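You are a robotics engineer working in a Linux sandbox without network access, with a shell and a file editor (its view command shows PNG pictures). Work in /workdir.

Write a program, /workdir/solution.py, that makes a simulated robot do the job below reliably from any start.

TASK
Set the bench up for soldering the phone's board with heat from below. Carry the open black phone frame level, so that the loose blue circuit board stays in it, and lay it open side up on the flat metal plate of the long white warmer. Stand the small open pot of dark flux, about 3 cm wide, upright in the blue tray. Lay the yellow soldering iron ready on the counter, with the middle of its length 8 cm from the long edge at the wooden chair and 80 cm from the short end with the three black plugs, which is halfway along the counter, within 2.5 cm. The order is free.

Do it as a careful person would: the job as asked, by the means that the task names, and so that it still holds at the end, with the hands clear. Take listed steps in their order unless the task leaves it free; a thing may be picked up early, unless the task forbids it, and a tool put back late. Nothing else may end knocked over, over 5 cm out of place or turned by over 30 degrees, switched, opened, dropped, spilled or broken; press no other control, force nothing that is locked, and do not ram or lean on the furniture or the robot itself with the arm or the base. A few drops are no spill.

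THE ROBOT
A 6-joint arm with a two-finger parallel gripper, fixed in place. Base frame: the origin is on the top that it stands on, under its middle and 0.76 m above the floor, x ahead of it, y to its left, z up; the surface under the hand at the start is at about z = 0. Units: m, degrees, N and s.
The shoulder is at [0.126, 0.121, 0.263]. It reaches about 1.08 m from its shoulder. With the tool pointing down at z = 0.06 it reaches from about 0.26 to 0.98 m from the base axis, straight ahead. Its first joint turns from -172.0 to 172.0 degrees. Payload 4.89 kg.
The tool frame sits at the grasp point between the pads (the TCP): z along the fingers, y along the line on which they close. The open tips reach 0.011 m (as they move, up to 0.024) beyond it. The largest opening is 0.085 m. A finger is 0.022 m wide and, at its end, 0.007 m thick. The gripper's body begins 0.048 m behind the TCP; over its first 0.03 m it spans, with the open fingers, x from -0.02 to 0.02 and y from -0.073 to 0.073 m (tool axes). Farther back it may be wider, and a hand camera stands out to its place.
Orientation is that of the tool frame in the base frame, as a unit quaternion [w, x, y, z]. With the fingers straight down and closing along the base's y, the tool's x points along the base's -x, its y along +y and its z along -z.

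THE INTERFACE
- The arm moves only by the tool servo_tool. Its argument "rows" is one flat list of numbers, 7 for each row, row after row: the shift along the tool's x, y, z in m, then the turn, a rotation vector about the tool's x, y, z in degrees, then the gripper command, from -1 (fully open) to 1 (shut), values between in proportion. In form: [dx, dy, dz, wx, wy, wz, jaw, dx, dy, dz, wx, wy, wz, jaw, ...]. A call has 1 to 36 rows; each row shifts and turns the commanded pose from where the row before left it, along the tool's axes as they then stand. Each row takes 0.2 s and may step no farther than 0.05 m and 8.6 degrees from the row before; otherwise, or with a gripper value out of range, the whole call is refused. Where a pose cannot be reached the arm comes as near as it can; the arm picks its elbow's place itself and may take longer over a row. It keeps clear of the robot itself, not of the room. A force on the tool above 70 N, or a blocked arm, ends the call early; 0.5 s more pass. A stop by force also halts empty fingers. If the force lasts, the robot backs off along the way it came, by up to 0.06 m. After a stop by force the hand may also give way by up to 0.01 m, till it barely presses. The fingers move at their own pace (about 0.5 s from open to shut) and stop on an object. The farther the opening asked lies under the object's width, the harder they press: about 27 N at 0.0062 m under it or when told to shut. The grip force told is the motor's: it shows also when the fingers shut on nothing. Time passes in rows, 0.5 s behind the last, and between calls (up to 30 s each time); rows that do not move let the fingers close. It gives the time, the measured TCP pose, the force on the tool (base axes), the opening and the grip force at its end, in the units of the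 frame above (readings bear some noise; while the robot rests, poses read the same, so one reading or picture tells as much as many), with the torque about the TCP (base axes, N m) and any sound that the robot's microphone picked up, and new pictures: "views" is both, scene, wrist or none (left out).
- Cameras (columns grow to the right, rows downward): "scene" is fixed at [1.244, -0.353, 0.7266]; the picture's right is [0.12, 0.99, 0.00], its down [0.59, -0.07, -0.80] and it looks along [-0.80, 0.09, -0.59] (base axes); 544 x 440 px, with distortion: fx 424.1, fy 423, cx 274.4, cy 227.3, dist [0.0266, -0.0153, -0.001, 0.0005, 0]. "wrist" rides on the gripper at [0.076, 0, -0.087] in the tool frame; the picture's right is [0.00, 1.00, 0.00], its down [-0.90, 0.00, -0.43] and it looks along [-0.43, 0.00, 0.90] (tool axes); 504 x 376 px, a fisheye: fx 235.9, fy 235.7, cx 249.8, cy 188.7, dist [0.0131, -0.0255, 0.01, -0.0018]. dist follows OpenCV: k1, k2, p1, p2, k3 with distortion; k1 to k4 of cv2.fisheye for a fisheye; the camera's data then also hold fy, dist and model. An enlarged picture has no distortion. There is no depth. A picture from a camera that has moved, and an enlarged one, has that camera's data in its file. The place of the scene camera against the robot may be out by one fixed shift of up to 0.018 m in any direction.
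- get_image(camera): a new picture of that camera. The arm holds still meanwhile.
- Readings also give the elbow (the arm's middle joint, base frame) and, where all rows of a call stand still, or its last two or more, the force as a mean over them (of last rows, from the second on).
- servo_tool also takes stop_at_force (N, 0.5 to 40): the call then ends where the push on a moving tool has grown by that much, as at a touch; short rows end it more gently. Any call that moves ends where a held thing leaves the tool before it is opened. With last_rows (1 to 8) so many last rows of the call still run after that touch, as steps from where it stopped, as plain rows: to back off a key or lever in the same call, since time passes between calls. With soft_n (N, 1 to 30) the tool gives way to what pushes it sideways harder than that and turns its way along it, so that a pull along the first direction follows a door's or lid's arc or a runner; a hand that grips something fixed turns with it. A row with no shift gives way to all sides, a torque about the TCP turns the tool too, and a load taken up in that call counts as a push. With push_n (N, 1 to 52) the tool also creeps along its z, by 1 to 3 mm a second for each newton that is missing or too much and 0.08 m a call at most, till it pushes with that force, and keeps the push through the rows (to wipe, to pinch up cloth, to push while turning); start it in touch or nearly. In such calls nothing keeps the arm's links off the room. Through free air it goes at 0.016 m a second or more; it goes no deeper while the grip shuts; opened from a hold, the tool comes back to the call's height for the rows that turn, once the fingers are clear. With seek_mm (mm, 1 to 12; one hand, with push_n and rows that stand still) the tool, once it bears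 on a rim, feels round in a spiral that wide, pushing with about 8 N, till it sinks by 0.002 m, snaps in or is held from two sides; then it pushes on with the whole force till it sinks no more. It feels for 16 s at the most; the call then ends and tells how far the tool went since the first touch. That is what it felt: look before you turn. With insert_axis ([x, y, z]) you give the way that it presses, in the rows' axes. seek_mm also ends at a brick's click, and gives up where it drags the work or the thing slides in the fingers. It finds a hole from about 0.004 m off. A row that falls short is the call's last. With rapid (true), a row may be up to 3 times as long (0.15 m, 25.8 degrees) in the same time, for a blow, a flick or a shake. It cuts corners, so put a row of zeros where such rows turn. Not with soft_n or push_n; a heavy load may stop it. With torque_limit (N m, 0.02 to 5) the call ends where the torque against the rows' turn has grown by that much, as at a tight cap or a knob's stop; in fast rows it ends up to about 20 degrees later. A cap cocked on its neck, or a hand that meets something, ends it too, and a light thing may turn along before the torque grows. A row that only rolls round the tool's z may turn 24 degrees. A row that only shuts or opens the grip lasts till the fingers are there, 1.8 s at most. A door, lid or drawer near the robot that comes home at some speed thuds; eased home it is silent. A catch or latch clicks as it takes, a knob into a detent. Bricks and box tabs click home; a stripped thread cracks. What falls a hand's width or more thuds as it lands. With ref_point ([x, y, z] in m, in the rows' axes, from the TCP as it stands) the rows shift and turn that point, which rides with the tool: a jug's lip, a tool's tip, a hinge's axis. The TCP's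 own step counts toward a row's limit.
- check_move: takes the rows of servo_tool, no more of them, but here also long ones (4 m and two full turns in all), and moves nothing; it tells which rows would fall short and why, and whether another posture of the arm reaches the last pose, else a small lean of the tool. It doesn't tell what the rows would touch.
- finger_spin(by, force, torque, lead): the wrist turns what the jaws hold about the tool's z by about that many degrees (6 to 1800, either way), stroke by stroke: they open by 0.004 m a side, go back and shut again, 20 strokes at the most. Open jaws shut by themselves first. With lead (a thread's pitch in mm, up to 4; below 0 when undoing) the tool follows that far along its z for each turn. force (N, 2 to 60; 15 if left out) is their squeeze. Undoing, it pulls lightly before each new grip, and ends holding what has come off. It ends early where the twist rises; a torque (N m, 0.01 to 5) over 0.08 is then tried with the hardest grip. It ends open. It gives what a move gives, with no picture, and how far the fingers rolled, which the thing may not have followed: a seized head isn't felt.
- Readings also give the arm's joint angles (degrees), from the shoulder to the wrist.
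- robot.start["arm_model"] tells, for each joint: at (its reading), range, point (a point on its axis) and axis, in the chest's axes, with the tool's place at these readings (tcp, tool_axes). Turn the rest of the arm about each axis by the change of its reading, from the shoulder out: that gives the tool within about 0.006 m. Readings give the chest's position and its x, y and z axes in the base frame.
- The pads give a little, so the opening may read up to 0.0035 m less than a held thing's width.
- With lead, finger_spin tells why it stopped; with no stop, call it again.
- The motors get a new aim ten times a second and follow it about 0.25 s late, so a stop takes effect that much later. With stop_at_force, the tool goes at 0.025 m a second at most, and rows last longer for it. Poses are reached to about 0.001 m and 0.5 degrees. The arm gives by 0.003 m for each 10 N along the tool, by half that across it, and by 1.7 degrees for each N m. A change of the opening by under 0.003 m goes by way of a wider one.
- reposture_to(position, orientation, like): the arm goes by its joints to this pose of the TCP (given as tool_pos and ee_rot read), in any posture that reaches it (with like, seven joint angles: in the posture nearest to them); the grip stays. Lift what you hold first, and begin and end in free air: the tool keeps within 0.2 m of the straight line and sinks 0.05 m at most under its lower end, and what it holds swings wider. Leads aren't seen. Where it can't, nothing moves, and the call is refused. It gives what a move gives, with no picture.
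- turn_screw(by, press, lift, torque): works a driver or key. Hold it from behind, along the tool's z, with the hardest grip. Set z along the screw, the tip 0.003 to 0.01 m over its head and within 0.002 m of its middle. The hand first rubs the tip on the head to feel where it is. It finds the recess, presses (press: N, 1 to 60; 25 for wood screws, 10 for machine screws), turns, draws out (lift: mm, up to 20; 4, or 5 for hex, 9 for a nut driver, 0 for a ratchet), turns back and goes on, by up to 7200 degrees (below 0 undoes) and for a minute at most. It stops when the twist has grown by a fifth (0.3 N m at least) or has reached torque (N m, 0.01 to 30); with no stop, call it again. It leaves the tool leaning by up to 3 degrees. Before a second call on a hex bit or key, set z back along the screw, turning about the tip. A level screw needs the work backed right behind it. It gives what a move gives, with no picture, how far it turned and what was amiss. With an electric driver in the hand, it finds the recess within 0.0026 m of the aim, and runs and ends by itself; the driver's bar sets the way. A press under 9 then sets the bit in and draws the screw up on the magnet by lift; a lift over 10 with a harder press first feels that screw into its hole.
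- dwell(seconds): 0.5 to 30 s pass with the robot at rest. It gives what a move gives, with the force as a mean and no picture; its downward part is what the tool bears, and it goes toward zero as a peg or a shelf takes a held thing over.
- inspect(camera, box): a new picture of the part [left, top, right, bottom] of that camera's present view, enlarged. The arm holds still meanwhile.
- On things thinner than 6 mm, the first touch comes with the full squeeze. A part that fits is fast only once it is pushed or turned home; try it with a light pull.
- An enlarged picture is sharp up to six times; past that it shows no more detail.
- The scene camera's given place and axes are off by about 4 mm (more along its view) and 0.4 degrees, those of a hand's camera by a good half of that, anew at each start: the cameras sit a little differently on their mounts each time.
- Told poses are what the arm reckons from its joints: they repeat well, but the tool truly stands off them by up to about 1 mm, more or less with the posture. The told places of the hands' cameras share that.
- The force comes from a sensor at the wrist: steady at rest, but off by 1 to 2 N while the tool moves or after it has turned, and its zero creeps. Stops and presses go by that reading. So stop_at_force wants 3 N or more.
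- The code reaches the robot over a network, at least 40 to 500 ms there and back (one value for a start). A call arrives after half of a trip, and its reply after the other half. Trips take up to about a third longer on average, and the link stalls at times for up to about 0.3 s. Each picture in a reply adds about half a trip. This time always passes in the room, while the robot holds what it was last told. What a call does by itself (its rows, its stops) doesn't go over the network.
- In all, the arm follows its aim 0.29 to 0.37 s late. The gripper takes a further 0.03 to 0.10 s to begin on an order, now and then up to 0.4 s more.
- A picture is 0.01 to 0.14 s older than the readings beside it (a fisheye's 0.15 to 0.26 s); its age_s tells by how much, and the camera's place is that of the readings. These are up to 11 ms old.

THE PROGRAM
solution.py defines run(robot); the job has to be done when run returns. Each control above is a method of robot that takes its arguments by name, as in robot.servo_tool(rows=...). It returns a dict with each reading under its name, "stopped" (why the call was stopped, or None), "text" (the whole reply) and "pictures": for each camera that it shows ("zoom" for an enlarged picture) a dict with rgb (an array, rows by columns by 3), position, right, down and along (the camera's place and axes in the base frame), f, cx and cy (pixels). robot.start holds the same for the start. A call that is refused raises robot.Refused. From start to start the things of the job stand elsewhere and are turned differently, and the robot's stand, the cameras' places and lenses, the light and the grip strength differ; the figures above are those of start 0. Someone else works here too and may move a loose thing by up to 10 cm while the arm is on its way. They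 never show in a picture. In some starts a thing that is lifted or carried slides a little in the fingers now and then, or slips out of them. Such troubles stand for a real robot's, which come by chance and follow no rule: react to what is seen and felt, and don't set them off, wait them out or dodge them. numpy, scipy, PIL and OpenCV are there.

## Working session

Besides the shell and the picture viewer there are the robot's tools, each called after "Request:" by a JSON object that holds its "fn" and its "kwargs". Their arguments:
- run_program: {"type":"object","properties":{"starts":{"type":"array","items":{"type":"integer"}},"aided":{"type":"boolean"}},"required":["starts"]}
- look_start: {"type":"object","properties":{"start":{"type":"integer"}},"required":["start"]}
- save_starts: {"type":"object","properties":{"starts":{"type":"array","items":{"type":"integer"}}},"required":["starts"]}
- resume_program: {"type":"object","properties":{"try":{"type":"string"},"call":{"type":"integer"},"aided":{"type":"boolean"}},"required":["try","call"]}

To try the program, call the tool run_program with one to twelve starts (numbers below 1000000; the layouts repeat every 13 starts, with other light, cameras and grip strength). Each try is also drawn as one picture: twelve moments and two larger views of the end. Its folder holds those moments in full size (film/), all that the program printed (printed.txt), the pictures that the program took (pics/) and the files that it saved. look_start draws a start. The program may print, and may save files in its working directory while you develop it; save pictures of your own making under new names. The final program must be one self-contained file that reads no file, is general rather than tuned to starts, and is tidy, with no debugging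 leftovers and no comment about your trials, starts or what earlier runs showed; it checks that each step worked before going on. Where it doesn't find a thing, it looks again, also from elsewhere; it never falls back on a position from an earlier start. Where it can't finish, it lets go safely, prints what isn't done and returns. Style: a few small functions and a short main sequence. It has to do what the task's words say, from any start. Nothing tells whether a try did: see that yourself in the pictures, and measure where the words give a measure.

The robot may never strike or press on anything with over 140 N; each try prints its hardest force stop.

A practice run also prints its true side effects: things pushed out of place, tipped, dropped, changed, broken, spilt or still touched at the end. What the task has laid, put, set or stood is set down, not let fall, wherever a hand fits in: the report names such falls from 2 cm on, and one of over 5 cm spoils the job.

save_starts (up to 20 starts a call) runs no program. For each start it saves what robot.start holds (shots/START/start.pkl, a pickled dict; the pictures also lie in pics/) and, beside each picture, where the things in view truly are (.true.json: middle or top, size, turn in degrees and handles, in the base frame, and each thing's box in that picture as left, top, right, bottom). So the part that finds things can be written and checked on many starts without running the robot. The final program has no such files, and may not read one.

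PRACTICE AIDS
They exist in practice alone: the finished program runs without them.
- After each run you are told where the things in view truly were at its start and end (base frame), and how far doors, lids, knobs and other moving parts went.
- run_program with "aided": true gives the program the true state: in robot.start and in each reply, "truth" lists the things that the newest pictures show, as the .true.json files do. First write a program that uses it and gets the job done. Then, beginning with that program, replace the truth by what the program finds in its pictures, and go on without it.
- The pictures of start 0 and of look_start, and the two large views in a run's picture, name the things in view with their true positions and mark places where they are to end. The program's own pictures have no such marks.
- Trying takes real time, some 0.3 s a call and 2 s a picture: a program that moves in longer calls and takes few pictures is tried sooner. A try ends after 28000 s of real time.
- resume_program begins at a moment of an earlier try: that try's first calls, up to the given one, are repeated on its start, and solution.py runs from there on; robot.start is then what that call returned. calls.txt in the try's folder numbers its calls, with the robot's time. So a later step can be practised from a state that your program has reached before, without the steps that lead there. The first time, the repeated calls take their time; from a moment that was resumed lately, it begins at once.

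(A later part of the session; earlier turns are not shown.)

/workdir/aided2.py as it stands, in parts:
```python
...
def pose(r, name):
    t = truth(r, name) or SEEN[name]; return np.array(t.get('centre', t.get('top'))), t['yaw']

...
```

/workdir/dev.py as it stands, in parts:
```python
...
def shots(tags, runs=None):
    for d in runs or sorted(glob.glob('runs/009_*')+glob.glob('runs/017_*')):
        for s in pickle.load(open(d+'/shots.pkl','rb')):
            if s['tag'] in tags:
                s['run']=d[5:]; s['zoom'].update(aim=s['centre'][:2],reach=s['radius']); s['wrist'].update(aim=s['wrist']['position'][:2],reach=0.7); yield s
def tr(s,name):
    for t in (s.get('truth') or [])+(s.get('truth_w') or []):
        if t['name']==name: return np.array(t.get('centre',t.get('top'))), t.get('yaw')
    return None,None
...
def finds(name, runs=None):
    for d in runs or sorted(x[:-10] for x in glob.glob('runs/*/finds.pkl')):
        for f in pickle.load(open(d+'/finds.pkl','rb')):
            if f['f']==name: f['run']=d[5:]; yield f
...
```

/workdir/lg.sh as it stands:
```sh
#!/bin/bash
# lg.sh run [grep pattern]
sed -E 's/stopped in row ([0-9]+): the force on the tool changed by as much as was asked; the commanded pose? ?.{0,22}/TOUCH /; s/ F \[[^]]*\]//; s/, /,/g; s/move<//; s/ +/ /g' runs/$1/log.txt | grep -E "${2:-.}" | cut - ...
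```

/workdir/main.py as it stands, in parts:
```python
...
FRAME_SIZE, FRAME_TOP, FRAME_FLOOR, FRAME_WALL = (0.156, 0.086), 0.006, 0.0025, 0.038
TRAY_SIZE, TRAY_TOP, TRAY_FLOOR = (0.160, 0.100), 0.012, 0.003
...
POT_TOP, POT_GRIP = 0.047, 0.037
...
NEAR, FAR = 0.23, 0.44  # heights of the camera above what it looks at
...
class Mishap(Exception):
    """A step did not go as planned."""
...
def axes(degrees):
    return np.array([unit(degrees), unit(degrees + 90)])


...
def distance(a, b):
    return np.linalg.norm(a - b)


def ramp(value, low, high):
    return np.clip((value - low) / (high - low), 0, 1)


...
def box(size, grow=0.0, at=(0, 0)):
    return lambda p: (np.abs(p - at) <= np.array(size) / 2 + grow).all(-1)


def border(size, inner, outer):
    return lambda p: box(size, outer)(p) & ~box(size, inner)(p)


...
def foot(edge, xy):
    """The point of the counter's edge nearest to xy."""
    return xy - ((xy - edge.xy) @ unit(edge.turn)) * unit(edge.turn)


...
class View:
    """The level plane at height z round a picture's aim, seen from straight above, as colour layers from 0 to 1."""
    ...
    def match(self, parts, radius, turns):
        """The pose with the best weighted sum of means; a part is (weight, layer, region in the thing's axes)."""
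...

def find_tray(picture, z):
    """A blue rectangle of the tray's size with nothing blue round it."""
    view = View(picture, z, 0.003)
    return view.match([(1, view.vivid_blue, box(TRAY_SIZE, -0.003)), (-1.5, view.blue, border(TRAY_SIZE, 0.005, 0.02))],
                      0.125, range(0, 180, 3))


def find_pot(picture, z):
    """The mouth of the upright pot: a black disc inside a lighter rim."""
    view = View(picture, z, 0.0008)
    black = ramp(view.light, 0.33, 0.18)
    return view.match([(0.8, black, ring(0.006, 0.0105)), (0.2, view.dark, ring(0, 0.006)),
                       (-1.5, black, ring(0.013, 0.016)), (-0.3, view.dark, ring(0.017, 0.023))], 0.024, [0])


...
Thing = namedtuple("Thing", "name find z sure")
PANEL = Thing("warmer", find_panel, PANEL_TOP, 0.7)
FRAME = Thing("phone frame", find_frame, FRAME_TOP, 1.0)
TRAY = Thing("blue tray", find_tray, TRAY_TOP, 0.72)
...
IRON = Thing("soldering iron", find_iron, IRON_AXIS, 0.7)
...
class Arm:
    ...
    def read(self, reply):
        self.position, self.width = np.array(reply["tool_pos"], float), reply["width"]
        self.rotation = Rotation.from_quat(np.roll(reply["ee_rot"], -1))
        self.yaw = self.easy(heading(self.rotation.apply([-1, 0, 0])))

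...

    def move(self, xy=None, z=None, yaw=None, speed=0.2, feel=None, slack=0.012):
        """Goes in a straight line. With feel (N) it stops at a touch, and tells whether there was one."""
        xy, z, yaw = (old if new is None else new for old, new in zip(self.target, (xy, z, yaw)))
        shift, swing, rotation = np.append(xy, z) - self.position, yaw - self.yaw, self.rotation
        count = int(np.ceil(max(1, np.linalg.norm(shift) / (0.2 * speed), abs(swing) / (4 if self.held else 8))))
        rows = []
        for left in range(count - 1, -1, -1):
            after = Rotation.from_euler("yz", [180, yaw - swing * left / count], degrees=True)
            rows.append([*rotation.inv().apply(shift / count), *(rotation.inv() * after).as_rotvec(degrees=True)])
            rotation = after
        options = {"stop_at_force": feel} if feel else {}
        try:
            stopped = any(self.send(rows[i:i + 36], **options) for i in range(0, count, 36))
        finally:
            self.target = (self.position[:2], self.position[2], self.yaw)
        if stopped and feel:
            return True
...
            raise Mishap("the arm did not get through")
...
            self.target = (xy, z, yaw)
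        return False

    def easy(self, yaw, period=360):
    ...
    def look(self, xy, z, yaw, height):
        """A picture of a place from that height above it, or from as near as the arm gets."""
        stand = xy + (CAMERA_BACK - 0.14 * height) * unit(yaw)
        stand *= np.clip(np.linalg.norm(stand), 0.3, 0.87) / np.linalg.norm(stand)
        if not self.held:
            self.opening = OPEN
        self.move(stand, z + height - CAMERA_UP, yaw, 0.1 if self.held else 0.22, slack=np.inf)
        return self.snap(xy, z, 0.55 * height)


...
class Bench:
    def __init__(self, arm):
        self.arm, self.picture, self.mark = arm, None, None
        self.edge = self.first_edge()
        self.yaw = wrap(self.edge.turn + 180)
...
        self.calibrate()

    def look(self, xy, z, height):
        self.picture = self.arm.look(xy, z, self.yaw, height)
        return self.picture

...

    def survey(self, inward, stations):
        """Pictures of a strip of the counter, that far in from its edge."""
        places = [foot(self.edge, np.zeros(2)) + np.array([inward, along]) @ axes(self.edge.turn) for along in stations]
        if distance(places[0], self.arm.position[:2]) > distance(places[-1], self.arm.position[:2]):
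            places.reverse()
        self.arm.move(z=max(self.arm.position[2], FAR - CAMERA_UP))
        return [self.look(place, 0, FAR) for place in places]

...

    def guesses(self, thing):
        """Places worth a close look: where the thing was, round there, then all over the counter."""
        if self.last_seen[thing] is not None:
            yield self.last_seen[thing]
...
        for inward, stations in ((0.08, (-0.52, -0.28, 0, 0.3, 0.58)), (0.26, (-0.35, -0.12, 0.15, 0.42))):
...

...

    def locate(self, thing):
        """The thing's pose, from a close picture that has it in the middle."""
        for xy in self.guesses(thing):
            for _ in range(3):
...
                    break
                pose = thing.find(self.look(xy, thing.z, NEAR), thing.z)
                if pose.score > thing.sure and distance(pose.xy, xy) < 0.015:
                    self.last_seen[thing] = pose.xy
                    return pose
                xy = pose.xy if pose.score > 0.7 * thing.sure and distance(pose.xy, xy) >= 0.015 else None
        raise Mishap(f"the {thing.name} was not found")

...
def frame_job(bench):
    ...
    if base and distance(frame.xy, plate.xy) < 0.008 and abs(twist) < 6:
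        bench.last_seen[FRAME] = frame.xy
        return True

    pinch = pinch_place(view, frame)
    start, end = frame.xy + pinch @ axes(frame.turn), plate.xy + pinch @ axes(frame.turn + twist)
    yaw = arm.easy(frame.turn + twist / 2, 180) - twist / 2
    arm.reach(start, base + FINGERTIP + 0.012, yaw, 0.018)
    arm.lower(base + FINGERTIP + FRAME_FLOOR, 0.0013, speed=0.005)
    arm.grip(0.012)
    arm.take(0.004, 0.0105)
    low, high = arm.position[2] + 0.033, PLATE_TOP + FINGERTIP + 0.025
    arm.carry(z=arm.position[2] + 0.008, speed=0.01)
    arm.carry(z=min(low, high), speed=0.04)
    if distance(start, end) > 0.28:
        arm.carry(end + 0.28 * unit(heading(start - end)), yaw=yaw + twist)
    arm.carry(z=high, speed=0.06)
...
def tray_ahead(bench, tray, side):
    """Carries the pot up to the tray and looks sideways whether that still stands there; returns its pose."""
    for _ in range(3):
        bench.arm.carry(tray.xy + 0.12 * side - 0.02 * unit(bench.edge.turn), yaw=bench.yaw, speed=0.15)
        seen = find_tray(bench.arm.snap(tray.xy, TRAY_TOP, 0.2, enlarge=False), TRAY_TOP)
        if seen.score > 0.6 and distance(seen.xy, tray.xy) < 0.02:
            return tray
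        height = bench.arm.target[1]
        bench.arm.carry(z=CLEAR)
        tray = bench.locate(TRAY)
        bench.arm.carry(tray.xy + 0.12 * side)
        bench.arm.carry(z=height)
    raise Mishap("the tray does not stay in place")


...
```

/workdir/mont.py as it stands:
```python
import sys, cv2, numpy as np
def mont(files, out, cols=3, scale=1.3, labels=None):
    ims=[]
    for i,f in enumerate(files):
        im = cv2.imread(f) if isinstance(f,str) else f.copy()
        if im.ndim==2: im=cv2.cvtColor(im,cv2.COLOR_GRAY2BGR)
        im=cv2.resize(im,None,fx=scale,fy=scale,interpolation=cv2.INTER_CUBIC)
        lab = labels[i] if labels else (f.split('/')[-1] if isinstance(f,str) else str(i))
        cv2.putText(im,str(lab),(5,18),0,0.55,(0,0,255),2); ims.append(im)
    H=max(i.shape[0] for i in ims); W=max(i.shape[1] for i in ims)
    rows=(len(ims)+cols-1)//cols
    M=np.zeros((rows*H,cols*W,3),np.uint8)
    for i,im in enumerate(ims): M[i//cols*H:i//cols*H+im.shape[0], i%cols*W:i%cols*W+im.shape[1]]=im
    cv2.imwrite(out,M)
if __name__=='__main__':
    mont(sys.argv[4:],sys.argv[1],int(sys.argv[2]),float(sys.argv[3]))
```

```bash
cd /workdir && python - <<'E'
s=open('main.py').read()
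s=s.replace('POT = Thing("flux pot", find_pot, POT_TOP, 0.76)','POT = Thing("flux pot", find_pot, POT_TOP, 0.7)')
s=s.replace("speed=0.2, feel=None):","speed=0.2, feel=None, slack=0.012):")
s=s.replace("""        if stopped or distance(self.position, np.append(xy, z)) > 0.012:
            raise Mishap("the arm did not get through")
        self.target = (xy, z, yaw)
        return False
""","""        miss = distance(self.position, np.append(xy, z))
        if stopped or miss > slack:
            raise Mishap("the arm did not get through")
        if miss < 0.012:
            self.target = (xy, z, yaw)
        return False
""")
s=s.replace("yaw, 0.1 if self.held else 0.22)","yaw, 0.1 if self.held else 0.22, slack=np.inf)")
s=s.replace("""                if xy is None:
                    break
""","""                if not self.workable(xy):
                    break
""")
s=s.replace('''    def locate(self, thing):''','''    def workable(self, xy):
        """Whether a place is in the front strip of the counter, where the hand can come low without meeting tall things."""
        return xy is not None and box((0.4, 1.44), at=(0.17, 0))(axes(self.edge.turn) @ (xy - foot(self.edge, np.zeros(2))))

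    def locate(self, thing):''')
s=s.replace("""            poses = [thing.find(picture, thing.z) for picture in self.survey(inward, stations)]
            yield from [pose.xy for pose in sorted(poses, key=lambda pose: -pose.score)[:3] if pose.score > 0.7 * thing.sure]
""","""            yield from self.likely(thing, self.survey(inward, stations))
""")
s=s.replace('''    def guesses(self, thing):''','''    def likely(self, thing, pictures):
        """The places in these pictures that may be the thing, best first."""
        poses = sorted((thing.find(picture, thing.z) for picture in pictures), key=lambda pose: -pose.score)
        return [pose.xy for pose in poses if pose.score > 0.6 * thing.sure and self.workable(pose.xy)]

    def guesses(self, thing):''')
s=s.replace("""        self.last_seen = {thing: max((thing.find(picture, thing.z) for picture in pictures), key=lambda pose: pose.score).xy
                          for thing in (PANEL, FRAME, TRAY, POT, IRON)}
""","""        self.last_seen = {thing: next(iter(self.likely(thing, pictures)), None) for thing in (PANEL, FRAME, TRAY, POT, IRON)}
""")
s=s.replace("""            yield thing.find(self.look(self.last_seen[thing], 0, FAR), thing.z).xy
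""","""            yield from self.likely(thing, [self.look(self.last_seen[thing], 0, FAR)])
""")
s=s.replace("(0.35, (-0.45, -0.15, 0.15, 0.45))","(0.26, (-0.35, -0.12, 0.15, 0.42))")
s=s.replace("pictures = self.survey(0.15)","pictures = self.survey(0.13, (-0.42, -0.14, 0.16, 0.46))").replace("stations=(-0.5, -0.18, 0.14, 0.46)","stations").replace("(0.12, (-0.55, -0.28, 0, 0.28, 0.55))","(0.08, (-0.52, -0.28, 0, 0.3, 0.58))")
open('main.py','w').write(s)
E
cat main.py devwrap.py > solution.py
cat > rep.py <<'E'
import sys,glob,pickle,re,numpy as np
for d in sorted(glob.glob(f'runs/{sys.argv[1]}*')):
    L=open(d+'/log.txt').read().split('\n'); ev=[]; prev={}; tilt=0
    for l in L:
        m=re.match(r'(\d+) t([\d.]+) (\S+) (\[.*?\]) w ([\d.]+)',l)
        if not m: continue
        who=m[3]; w=float(m[5])
        if 'take' in who: ev.append(f"take{w*1000:.1f}@{eval(m[4])[2]*1000:.1f}")
        if 'lower' in who and 'force on the tool changed' in l: ev.append(f"t{eval(m[4])[2]*1000:.1f}")
        elif 'stopped' in l or 'ended' in l: ev.append(f"[{m[1]} {who[5:20]} {l[l.index(']',l.index(' F '))+1:][:70]}]")
        for k,c,y,t in re.findall(r'(pot|tray|iron|frame|board)(\[.*?\])(-?\d+)/(\d*)',l):
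            c=np.array(eval(c))
            if k in prev and np.linalg.norm(c-prev[k])>0.006 and w>0.04 and k!='board': ev.append(f"<{m[1]} {k} moved {np.linalg.norm(c-prev[k]):.3f} {who[5:30]}>")
            if t and int(t)>3: ev.append(f"({m[1]} {k} tilt{t})")
            prev[k]=c
    print(d[5:],' '.join(ev))
E
```

```text
(no output)
```

Request:
{"fn": "run_program", "kwargs": {"starts": [8,9,10,11,12], "aided": true}}

```text
start 8: the program ran to its end; ended at 240 s after 144 calls; force stops 0; side effects: none; picture: runs/021_start8/film.png
truly, at the start (base frame, m): phone frame middle [0.368, -0.488, 0.003], turned 43.0 degrees; warming plate top [0.683, 0.064, 0.066], turned 45.0 degrees; small flux pot middle [0.298, -0.647, 0.024], turned -133.0 degrees; blue parts tray top [0.699, -0.162, 0.003], turned -139.0 degrees; yellow soldering iron middle [0.365, -0.366, 0.011], turned -104.0 degrees; repair counter top [0.304, -0.488, 0.0], turned 45.0 degrees; warmer key middle [0.612, -0.043, 0.056], slid to -0.0 (shut 0.0, open 0.002); bath start key middle [0.427, 0.058, 0.072], slid to -0.0 (shut 0.0, open 0.002); bath lid middle [0.488, 0.149, 0.103], turned to -0.0 degrees (shut 0.0, open 100.0); white wipes box middle [0.516, -0.089, 0.009], turned 23.0 degrees; battery charger middle [0.439, -0.036, 0.012], turned 45.0 degrees; striped tape roll middle [0.455, -0.132, 0.009], turned 45.0 degrees; white wall charger middle [0.5, -0.179, 0.011], turned 30.0 degrees; steel pry rod middle [0.564, -0.132, 0.003], turned 27.0 degrees; ultrasonic bath middle [0.465, 0.133, 0.049], turned 45.0 degrees; screen warmer middle [0.66, 0.04, 0.033], turned 45.0 degrees
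truly, at the end (base frame, m): phone frame middle [0.681, 0.064, 0.069], turned 45.0 degrees; small flux pot middle [0.697, -0.16, 0.028], turned -73.0 degrees; blue parts tray top [0.699, -0.162, 0.003], turned -139.0 degrees; yellow soldering iron middle [0.42, -0.46, 0.011], turned -110.0 degrees; repair counter top [0.304, -0.488, 0.0], turned 45.0 degrees; tiny port board middle [0.313, -0.474, 0.001], turned 45.0 degrees; burnt flux crumb middle [0.311, -0.431, 0.001], turned 60.0 degrees; teal phone middle [0.593, -0.373, 0.004], turned 35.0 degrees; burnt brown sponge middle [0.24, -0.439, 0.01]; black speaker module middle [0.245, -0.483, 0.002], turned 58.0 degrees; brass wool middle [0.21, -0.409, 0.025], turned 47.0 degrees; metal shield plate middle [0.512, -0.264, 0.005], turned 7.0 degrees; green charging board middle [0.22, -0.484, 0.001], turned 77.0 degrees; silver precision screwdriver middle [0.29, -0.304, 0.005], turned 63.0 degrees; glass screen guard middle [0.497, -0.256, 0.001], turned -16.0 degrees; black back cover middle [0.493, -0.251, 0.003], turned 7.0 degrees
truly, parts that move: warmer key slides from 0 (shut) to 2 (open) mm: -0 at the start, -0 to -0 on the way, -0 at the end; bath start key slides from 0 (shut) to 2 (open) mm: -0 at the start, -0 to -0 on the way, -0 at the end; bath lid turns from 0 (shut) to 100 (open) degrees: -0 at the start, -0 to -0 on the way, -0 at the end; phone side key slides from 0 (shut) to 1 (open) mm: -0 at the start, -0 to -0 on the way, -0 at the end
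All done.

start 9: the program ran to its end; ended at 221 s after 146 calls; force stops 0; side effects: none; picture: runs/021_start9/film.png
truly, at the start (base frame, m): phone frame middle [0.438, -0.417, 0.003], turned 43.0 degrees; warming plate top [0.754, 0.134, 0.066], turned 45.0 degrees; small flux pot middle [0.375, -0.542, 0.024], turned -86.0 degrees; blue parts tray top [0.733, -0.166, 0.003], turned 143.0 degrees; yellow soldering iron middle [0.435, -0.295, 0.011], turned -104.0 degrees; repair counter top [0.375, -0.417, 0.0], turned 45.0 degrees; bath start key middle [0.498, 0.129, 0.072], slid to -0.0 (shut 0.0, open 0.002); bath lid middle [0.558, 0.219, 0.103], turned to -0.0 degrees (shut 0.0, open 100.0); ultrasonic bath middle [0.536, 0.203, 0.049], turned 45.0 degrees; battery charger middle [0.51, 0.035, 0.012], turned 45.0 degrees; blue phone battery middle [0.382, 0.078, 0.003], turned 59.0 degrees; steel tweezers middle [0.399, -0.044, 0.004], turned 31.0 degrees; tweezer leg middle [0.4, -0.048, 0.004], turned to -0.0 degrees (shut 0.0, open 3.0); striped tape roll middle [0.525, -0.062, 0.009], turned 45.0 degrees; white wipes box middle [0.587, -0.018, 0.009], turned 23.0 degrees; black phone battery middle [0.308, 0.011, 0.003], turned 41.0 degrees
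truly, at the end (base frame, m): phone frame middle [0.752, 0.135, 0.069], turned 45.0 degrees; small flux pot middle [0.734, -0.168, 0.028], turned -86.0 degrees; blue parts tray top [0.733, -0.166, 0.003], turned 143.0 degrees; yellow soldering iron middle [0.489, -0.389, 0.011], turned -110.0 degrees; repair counter top [0.375, -0.417, 0.0], turned 45.0 degrees; tiny port board middle [0.384, -0.403, 0.001], turned 45.0 degrees; burnt flux crumb middle [0.382, -0.36, 0.001], turned 60.0 degrees; teal phone middle [0.664, -0.302, 0.004], turned 35.0 degrees; burnt brown sponge middle [0.31, -0.368, 0.01]; black speaker module middle [0.316, -0.412, 0.002], turned 58.0 degrees; brass wool middle [0.281, -0.339, 0.025], turned 47.0 degrees; metal shield plate middle [0.582, -0.193, 0.005], turned 7.0 degrees; green charging board middle [0.29, -0.414, 0.001], turned 77.0 degrees; silver precision screwdriver middle [0.361, -0.234, 0.005], turned 63.0 degrees; glass screen guard middle [0.568, -0.186, 0.001], turned -16.0 degrees; black back cover middle [0.564, -0.18, 0.003], turned 7.0 degrees
truly, parts that move: bath start key slides from 0 (shut) to 2 (open) mm: -0 at the start, -0 to -0 on the way, -0 at the end; bath lid turns from 0 (shut) to 100 (open) degrees: -0 at the start, -0 to -0 on the way, -0 at the end; tweezer leg turns from 0 (shut) to 3 (open) degrees: -0 at the start, -0 to -0 on the way, -0 at the end; warmer key slides from 0 (shut) to 2 (open) mm: -0 at the start, -0 to -0 on the way, -0 at the end; phone side key slides from 0 (shut) to 1 (open) mm: -0 at the start, -0 to -0 on the way, -0 at the end; iron switch turns from -12 (shut) to 12 (open) degrees: -12 at the start, -12 to -12 on the way, -12 at the end; light switch turns from -12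 (shut) to 12 (open) degrees: 12 at the start, 12 to 12 on the way, 12 at the end
All done.

start 10: the program ran to its end; ended at 357 s after 217 calls; force stops 0; side effects: none; picture: runs/021_start10/film.png
truly, at the start (base frame, m): phone frame middle [0.368, -0.417, 0.003], turned 43.0 degrees; warming plate top [0.683, 0.134, 0.066], turned 45.0 degrees; small flux pot middle [0.273, -0.566, 0.024], turned 172.0 degrees; blue parts tray top [0.769, -0.018, 0.003], turned 24.0 degrees; yellow soldering iron middle [0.365, -0.295, 0.011], turned -104.0 degrees; repair counter top [0.304, -0.417, 0.0], turned 45.0 degrees; brass wool middle [0.21, -0.339, 0.025], turned 47.0 degrees; grey iron stand middle [0.198, -0.331, 0.039], turned 47.0 degrees; burnt brown sponge middle [0.24, -0.368, 0.01]; green charging board middle [0.22, -0.414, 0.001], turned 77.0 degrees; black speaker module middle [0.245, -0.412, 0.002], turned 58.0 degrees; black antenna cover middle [0.165, -0.393, 0.002], turned 18.0 degrees; thin black wire middle [0.134, -0.534, 0.002]; green screen box middle [0.037, -0.453, 0.019], turned 23.0 degrees; green precision screwdriver middle [0.168, -0.567, 0.006], turned 110.0 degrees; thick black lead middle [0.028, -0.468, 0.021]
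truly, at the end (base frame, m): phone frame middle [0.681, 0.135, 0.069], turned 46.0 degrees; warming plate top [0.683, 0.134, 0.066], turned 45.0 degrees; small flux pot middle [0.768, -0.024, 0.028], turned 172.0 degrees; blue parts tray top [0.769, -0.018, 0.003], turned 24.0 degrees; yellow soldering iron middle [0.417, -0.39, 0.011], turned -110.0 degrees; repair counter top [0.304, -0.417, 0.0], turned 45.0 degrees; tiny port board middle [0.313, -0.403, 0.001], turned 45.0 degrees; burnt flux crumb middle [0.311, -0.36, 0.001], turned 60.0 degrees; teal phone middle [0.593, -0.302, 0.004], turned 35.0 degrees; burnt brown sponge middle [0.24, -0.368, 0.01]; black speaker module middle [0.245, -0.412, 0.002], turned 58.0 degrees; brass wool middle [0.21, -0.339, 0.025], turned 47.0 degrees; green charging board middle [0.22, -0.414, 0.001], turned 77.0 degrees; metal shield plate middle [0.512, -0.193, 0.005], turned 7.0 degrees; silver precision screwdriver middle [0.29, -0.234, 0.005], turned 63.0 degrees; glass screen guard middle [0.497, -0.186, 0.001], turned -16.0 degrees
truly, parts that move: iron switch turns from -12 (shut) to 12 (open) degrees: -12 at the start, -12 to -12 on the way, -12 at the end; warmer key slides from 0 (shut) to 2 (open) mm: -0 at the start, -0 to -0 on the way, -0 at the end; phone side key slides from 0 (shut) to 1 (open) mm: -0 at the start, -0 to -0 on the way, -0 at the end; bath start key slides from 0 (shut) to 2 (open) mm: -0 at the start, -0 to -0 on the way, -0 at the end; bath lid turns from 0 (shut) to 100 (open) degrees: -0 at the start, -0 to -0 on the way, -0 at the end; top steel drawer slides from 0 (shut) to 465 (open) mm: 0 at the start, 0 to 0 on the way, 0 at the end; light switch turns from -12 (shut) to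 12 (open) degrees: 12 at the start, 12 to 12 on the way, 12 at the end; tweezer leg turns from 0 (shut) to 3 (open) degrees: -0 at the start, -0 to -0 on the way, -0 at the end
Trouble with the flux pot in the blue tray: the blue tray was not found.
All done.

start 11: the program ran to its end; ended at 209 s after 144 calls; force stops 0; side effects: none; picture: runs/021_start11/film.png
truly, at the start (base frame, m): phone frame middle [0.368, -0.488, 0.003], turned 43.0 degrees; warming plate top [0.683, 0.064, 0.066], turned 45.0 degrees; small flux pot middle [0.309, -0.629, 0.024], turned 114.0 degrees; blue parts tray top [0.742, -0.129, 0.003], turned 20.0 degrees; yellow soldering iron middle [0.365, -0.366, 0.011], turned -104.0 degrees; repair counter top [0.304, -0.488, 0.0], turned 45.0 degrees; brass wool middle [0.21, -0.409, 0.025], turned 47.0 degrees; burnt brown sponge middle [0.24, -0.439, 0.01]; grey iron stand middle [0.198, -0.401, 0.039], turned 47.0 degrees; black speaker module middle [0.245, -0.483, 0.002], turned 58.0 degrees; green charging board middle [0.22, -0.484, 0.001], turned 77.0 degrees; black antenna cover middle [0.165, -0.464, 0.002], turned 18.0 degrees; blue circuit board middle [0.353, -0.493, 0.004], turned 41.0 degrees; yellow cord middle [0.241, -0.651, 0.007]; thin black wire middle [0.134, -0.604, 0.002]; green precision screwdriver middle [0.168, -0.638, 0.006], turned 110.0 degrees
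truly, at the end (base frame, m): phone frame middle [0.681, 0.064, 0.069], turned 45.0 degrees; warming plate top [0.683, 0.064, 0.066], turned 45.0 degrees; small flux pot middle [0.743, -0.13, 0.028], turned 113.0 degrees; blue parts tray top [0.742, -0.129, 0.003], turned 20.0 degrees; yellow soldering iron middle [0.416, -0.459, 0.011], turned -109.0 degrees; repair counter top [0.304, -0.488, 0.0], turned 45.0 degrees; tiny port board middle [0.313, -0.474, 0.001], turned 45.0 degrees; burnt flux crumb middle [0.311, -0.431, 0.001], turned 60.0 degrees; teal phone middle [0.593, -0.373, 0.004], turned 35.0 degrees; burnt brown sponge middle [0.24, -0.439, 0.01]; black speaker module middle [0.245, -0.483, 0.002], turned 58.0 degrees; brass wool middle [0.21, -0.409, 0.025], turned 47.0 degrees; green charging board middle [0.22, -0.484, 0.001], turned 77.0 degrees; metal shield plate middle [0.512, -0.264, 0.005], turned 7.0 degrees; silver precision screwdriver middle [0.29, -0.304, 0.005], turned 63.0 degrees; glass screen guard middle [0.497, -0.256, 0.001], turned -16.0 degrees
truly, parts that move: warmer key slides from 0 (shut) to 2 (open) mm: -0 at the start, -0 to -0 on the way, -0 at the end; bath lid turns from 0 (shut) to 100 (open) degrees: -0 at the start, -0 to -0 on the way, -0 at the end; phone side key slides from 0 (shut) to 1 (open) mm: -0 at the start, -0 to -0 on the way, -0 at the end; bath start key slides from 0 (shut) to 2 (open) mm: -0 at the start, -0 to -0 on the way, -0 at the end
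All done.

start 12: the program ran to its end; ended at 257 s after 144 calls; force stops 0; side effects: none; picture: runs/021_start12/film.png
truly, at the start (base frame, m): phone frame middle [0.368, -0.417, 0.003], turned 43.0 degrees; warming plate top [0.683, 0.134, 0.066], turned 45.0 degrees; small flux pot middle [0.203, -0.508, 0.024], turned -155.0 degrees; blue parts tray top [0.762, -0.046, 0.003], turned 147.0 degrees; yellow soldering iron middle [0.365, -0.295, 0.011], turned -104.0 degrees; repair counter top [0.304, -0.417, 0.0], turned 45.0 degrees; yellow cord middle [0.241, -0.58, 0.007]; white flux pot cap middle [0.221, -0.631, 0.005], turned 45.0 degrees; blue circuit board middle [0.353, -0.423, 0.004], turned 41.0 degrees; green precision screwdriver middle [0.168, -0.567, 0.006], turned 110.0 degrees; black speaker module middle [0.245, -0.412, 0.002], turned 58.0 degrees; green charging board middle [0.22, -0.414, 0.001], turned 77.0 degrees; burnt brown sponge middle [0.24, -0.368, 0.01]; thin black wire middle [0.134, -0.534, 0.002]; long black lead middle [0.12, -0.58, 0.008]; brass wool middle [0.21, -0.339, 0.025], turned 47.0 degrees
truly, at the end (base frame, m): phone frame middle [0.681, 0.135, 0.069], turned 46.0 degrees; warming plate top [0.683, 0.134, 0.066], turned 45.0 degrees; small flux pot middle [0.762, -0.048, 0.028], turned 175.0 degrees; blue parts tray top [0.762, -0.046, 0.003], turned 147.0 degrees; yellow soldering iron middle [0.417, -0.387, 0.011], turned -110.0 degrees; repair counter top [0.304, -0.417, 0.0], turned 45.0 degrees; tiny port board middle [0.313, -0.403, 0.001], turned 45.0 degrees; burnt flux crumb middle [0.311, -0.36, 0.001], turned 60.0 degrees; teal phone middle [0.593, -0.302, 0.004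], turned 35.0 degrees; burnt brown sponge middle [0.24, -0.368, 0.01]; black speaker module middle [0.245, -0.412, 0.002], turned 58.0 degrees; brass wool middle [0.21, -0.339, 0.025], turned 47.0 degrees; green charging board middle [0.22, -0.414, 0.001], turned 77.0 degrees; metal shield plate middle [0.512, -0.193, 0.005], turned 7.0 degrees; silver precision screwdriver middle [0.29, -0.234, 0.005], turned 63.0 degrees; glass screen guard middle [0.497, -0.186, 0.001], turned -16.0 degrees
truly, parts that move: iron switch turns from -12 (shut) to 12 (open) degrees: -12 at the start, -12 to -12 on the way, -12 at the end; warmer key slides from 0 (shut) to 2 (open) mm: -0 at the start, -0 to -0 on the way, -0 at the end; phone side key slides from 0 (shut) to 1 (open) mm: -0 at the start, -0 to -0 on the way, -0 at the end; bath start key slides from 0 (shut) to 2 (open) mm: -0 at the start, -0 to -0 on the way, -0 at the end; bath lid turns from 0 (shut) to 100 (open) degrees: -0 at the start, -0 to -0 on the way, -0 at the end
All done.
```

```bash
cd /workdir && python rep.py 021
```

```text
021_start10 take21.6@26.4 t26.4 t26.6 take8.0@26.9 (68 frame tilt5) (68 board tilt5) (69 frame tilt4) (69 board tilt4) t93.4 take30.1@37.5 t41.7 take21.6@26.7 t26.5
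021_start11 take21.7@25.5 t25.5 t26.9 take7.7@27.1 t93.0 take30.4@37.0 t41.3 take21.7@25.7 t25.7
021_start12 take21.6@25.5 t25.4 t26.9 take7.6@27.2 t93.2 take30.4@36.9 t41.0 take21.6@26.8 t26.7
021_start8 take21.6@25.5 t25.2 t26.9 take8.0@27.2 t93.1 take30.4@37.7 t41.7 take21.6@25.9 t26.2
021_start9 take21.5@26.4 t26.4 t27.2 take7.6@27.4 t93.6 take30.4@37.2 t41.3 take21.5@25.9 t26.1
```

```bash
cd /workdir && ./lg.sh 021_start10 "find_tray" | tr '\n' ';' | cut -c1-1500; echo; ./lg.sh 021_start10 "^(6[0-9]|7[0-4]) t" | sed -E 's/(pot|tray|iron|board)\[[^ ]* ?//g' | cut -c1-130; for n in 8 9 10 11 12; do ./lg.sh 021_start$n "find_tray" | tail -4 | awk '{printf "%s ", $NF}'; echo; done; python - <<'E'
from dev import *
F=list(finds('find_tray',['runs/021_start10']))[4:9]
mont([f['picture']['rgb'][...,::-1].copy() for f in F],'tmp/a.png',5,0.6,[f"{f['n']} {f['out'][2]:.2f}" for f in F])
E
```

```text
 15 find_tray [ 0.2892 -0.4505] 0 0.0495; 15 find_tray [ 0.5004 -0.2374] 0 0.0512; 15 find_tray [ 0.7116 -0.0454] 0 0.1001; 15 find_tray [ 0.7647 -0.0235] 24 0.9003; 82 find_tray [ 0.7677 -0.0235] 24 0.846; 93 find_tray [ 0.7647 -0.0175] 24 0.7111; 102 find_tray [ 0.7677 -0.0235] 24 0.7143; 105 find_tray [ 0.7647 -0.0205] 24 0.8055; 108 find_tray [ 0.7677 -0.0235] 24 0.7133; 124 find_tray [ 0.7656 -0.0207] 27 0.8085; 124 find_tray [ 0.7646 -0.0231] 24 0.6034; 124 find_tray [ 0.6485 -0.159 ] 168 0.0456; 124 find_tray [ 0.4373 -0.372 ] 0 0.0495; 124 find_tray [ 0.2402 -0.5709] 0 0.0509; 127 find_tray [ 0.7656 -0.0237] 24 0.7164; 130 find_tray [ 0.7676 -0.0231] 24 0.7064; 143 find_tray [ 0.7641 -0.0267] 9 0.4398; 143 find_tray [0.3262 0.053 ] 90 0.0742; 143 find_tray [ 0.0881 -0.3188] 138 0.1084; 143 find_tray [ 0.081 -0.3665] 93 0.0981; 146 find_tray [ 0.7671 -0.0237] 24 0.719;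 150 find_tray [ 0.7677 -0.0235] 24 0.72; 185 find_tray [ 0.7677 -0.0235] 24 0.7038; 188 find_tray [ 0.7647 -0.0205] 24 0.805; 191 find_tray [ 0.7677 -0.0235] 24 0.7089; 207 find_tray [ 0.7656 -0.0207] 27 0.8106; 207 find_tray [ 0.7646 -0.0231] 24 0.6028; 207 find_tray [ 0.1625 -0.645 ] 90 0.05; 207 find_tray [-0.0487 -0.858 ] 102 0.0446; 207 find_tray [-0.2458 -1.0569] 90 0.0508; 210 find_tray [ 0.7656 -0.0237] 24 0.7227;

60 t106.9 lower<frame_job [0.373,-0.4646,0.0364] w 0.0179 frame[0.368,-0.417,0.003]43/0 
61 t110.2 lower<frame_job [0.3733,-0.4649,0.0266] w 0.0179 TOUCH me[0.368,-0.417,0.003]43/0 
62 t112.0 grip<frame_job [0.3733,-0.4649,0.0268] w 0.012 frame[0.37,-0.419,0.003]44/0 
63 t113.8 grip<take<frame_job [0.3733,-0.4648,0.0269] w 0.008 frame[0.368,-0.418,0.003]44/0 
64 t115.8 carry<frame_job [0.3735,-0.4647,0.0346] w 0.008 frame[0.368,-0.418,0.011]44/0 
65 t117.6 carry<frame_job [0.373,-0.4652,0.0599] w 0.008 frame[0.368,-0.419,0.036]44/0 
66 t122.2 carry<frame_job [0.5483,-0.1551,0.0581] w 0.008 frame[0.542,-0.109,0.035]46/1 
67 t124.3 carry<frame_job [0.5485,-0.1555,0.1156] w 0.008 frame[0.542,-0.109,0.092]46/0 
68 t128.2 carry<frame_job [0.6877,0.0878,0.115] w 0.008 frame[0.681,0.134,0.087]46/5 
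69 t130.0 lower<frame_job [0.6866,0.0878,0.1034] w 0.008 frame[0.68,0.134,0.075]45/4 
70 t132.3 lower<frame_job [0.6876,0.0886,0.0934] w 0.0077 TOUCH ame[0.681,0.135,0.069]46/0 
71 t134.2 grip<release<frame_job [0.6876,0.0885,0.0934] w 0.0147 frame[0.681,0.135,0.069]46/0 
72 t136.0 release<frame_job [0.687,0.0885,0.1231] w 0.0147 frame[0.681,0.135,0.069]46/0 
73 t137.2 release<frame_job [0.687,0.0886,0.1502] w 0.0147 frame[0.681,0.135,0.069]46/0 
74 t140.6 look<look<locate [0.6253,0.0174,0.1981] w 0.0851 frame[0.681,0.135,0.069]46/0 
0.9186 0.8552 0.7669 0.767 
0.9603 0.7948 0.8168 0.804 
0.05 0.0446 0.0508 0.7227 
0.9451 0.8771 0.8037 0.8082 
0.9601 0.8117 0.8263 0.8161 
```

View /workdir/tmp/a.png

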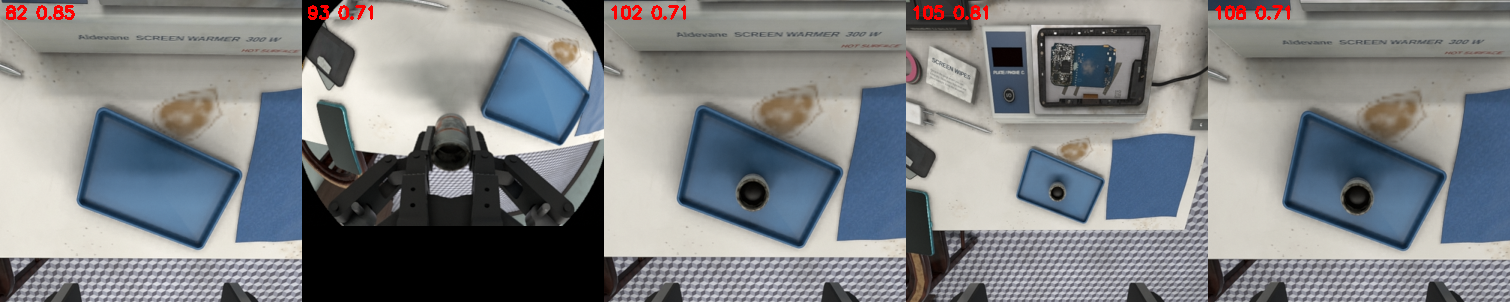

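```bash
cd /workdir && python - <<'E'
s=open('main.py').read()
a=s.index('def find_tray'); b=s.index('def find_pot')
s=s[:a]+'''def find_tray(picture, z):
    """A blue rectangle of the tray's size with a shaded rim, which a blue cloth lacks."""
    view = View(picture, z, 0.002)
    shade = ramp(cv2.morphologyEx(view.light, cv2.MORPH_BLACKHAT, np.ones((9, 9))), 0.03, 0.12) * view.blue
    return view.match([(0.6, view.vivid_blue, box(TRAY_SIZE, -0.008)), (0.6, shade, border(TRAY_SIZE, -0.008, 0)),
                       (-0.5, view.blue, border(TRAY_SIZE, 0.005, 0.02))], 0.125, range(0, 180, 3))


'''+s[b:]
s=s.replace("FINGERTIP + FRAME_FLOOR, 0.0013,","FINGERTIP + FRAME_FLOOR, 0.0019,")
open('main.py','w').write(s)
E
cat > t5.py <<'E'
from dev import *
from main import *
import collections
R=collections.defaultdict(list)
P=[(s['tag'],s['zoom'],tr(s,'blue parts tray')[0]) for s in shots(['tray','pot done','corner'])]
P+=[('side' if f['picture'].get('model')=='fisheye' else f"r{f['picture']['reach']:.2f}",f['picture'],np.array(f['truth']['blue parts tray'].get('top') or f['truth']['blue parts tray']['centre'])) for f in finds('find_tray',glob.glob('runs/021*')) if 'blue parts tray' in f['truth'] and f['out'][2]>0.07 and f['n']<160]
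P+=[('corner',f['picture'],None) for f in finds('find_corner',glob.glob('runs/021*'))]
for tag,p,c in P:
    r=find_tray(p,TRAY_TOP)
    if c is not None and distance(r.xy,c[:2])<0.015: R[tag].append((round(r.score,2),round(1000*distance(r.xy,c[:2]))))
    else: R['false '+tag].append(round(r.score,2))
for k,v in R.items(): print(k,sorted(v)[:8] if 'false' not in k else sorted(v)[-6:])
E
python t5.py
```

```text
false corner [0.54, 0.55, 0.55, 0.6, 0.66, 0.71]
tray [(1.08, 2), (1.08, 4), (1.09, 3), (1.09, 4), (1.12, 2), (1.13, 2), (1.14, 3)]
pot done [(0.97, 4), (0.98, 2), (0.99, 4), (1.0, 4), (1.02, 3), (1.04, 2), (1.04, 2)]
false r0.24 [0.27, 0.27, 0.27, 0.27, 0.31, 0.31]
r0.24 [(0.6, 7), (0.69, 4), (0.76, 13), (0.83, 2), (0.83, 5), (1.02, 2), (1.03, 1), (1.11, 3)]
r0.13 [(0.91, 2), (0.92, 1), (0.92, 1), (0.92, 1), (0.92, 2), (0.92, 2), (0.93, 1), (0.93, 2)]
side [(0.95, 3), (0.97, 3), (1.0, 1), (1.0, 6), (1.0, 6)]
```

```bash
cd /workdir && sed -i 's/find_tray, TRAY_TOP, 0.72)/find_tray, TRAY_TOP, 0.78)/; s/if seen.score > 0.6 and/if seen.score > TRAY.sure and/' main.py && cat main.py devwrap.py > solution.py && cp main.py main_v1.py
```

```text
(no output)
```

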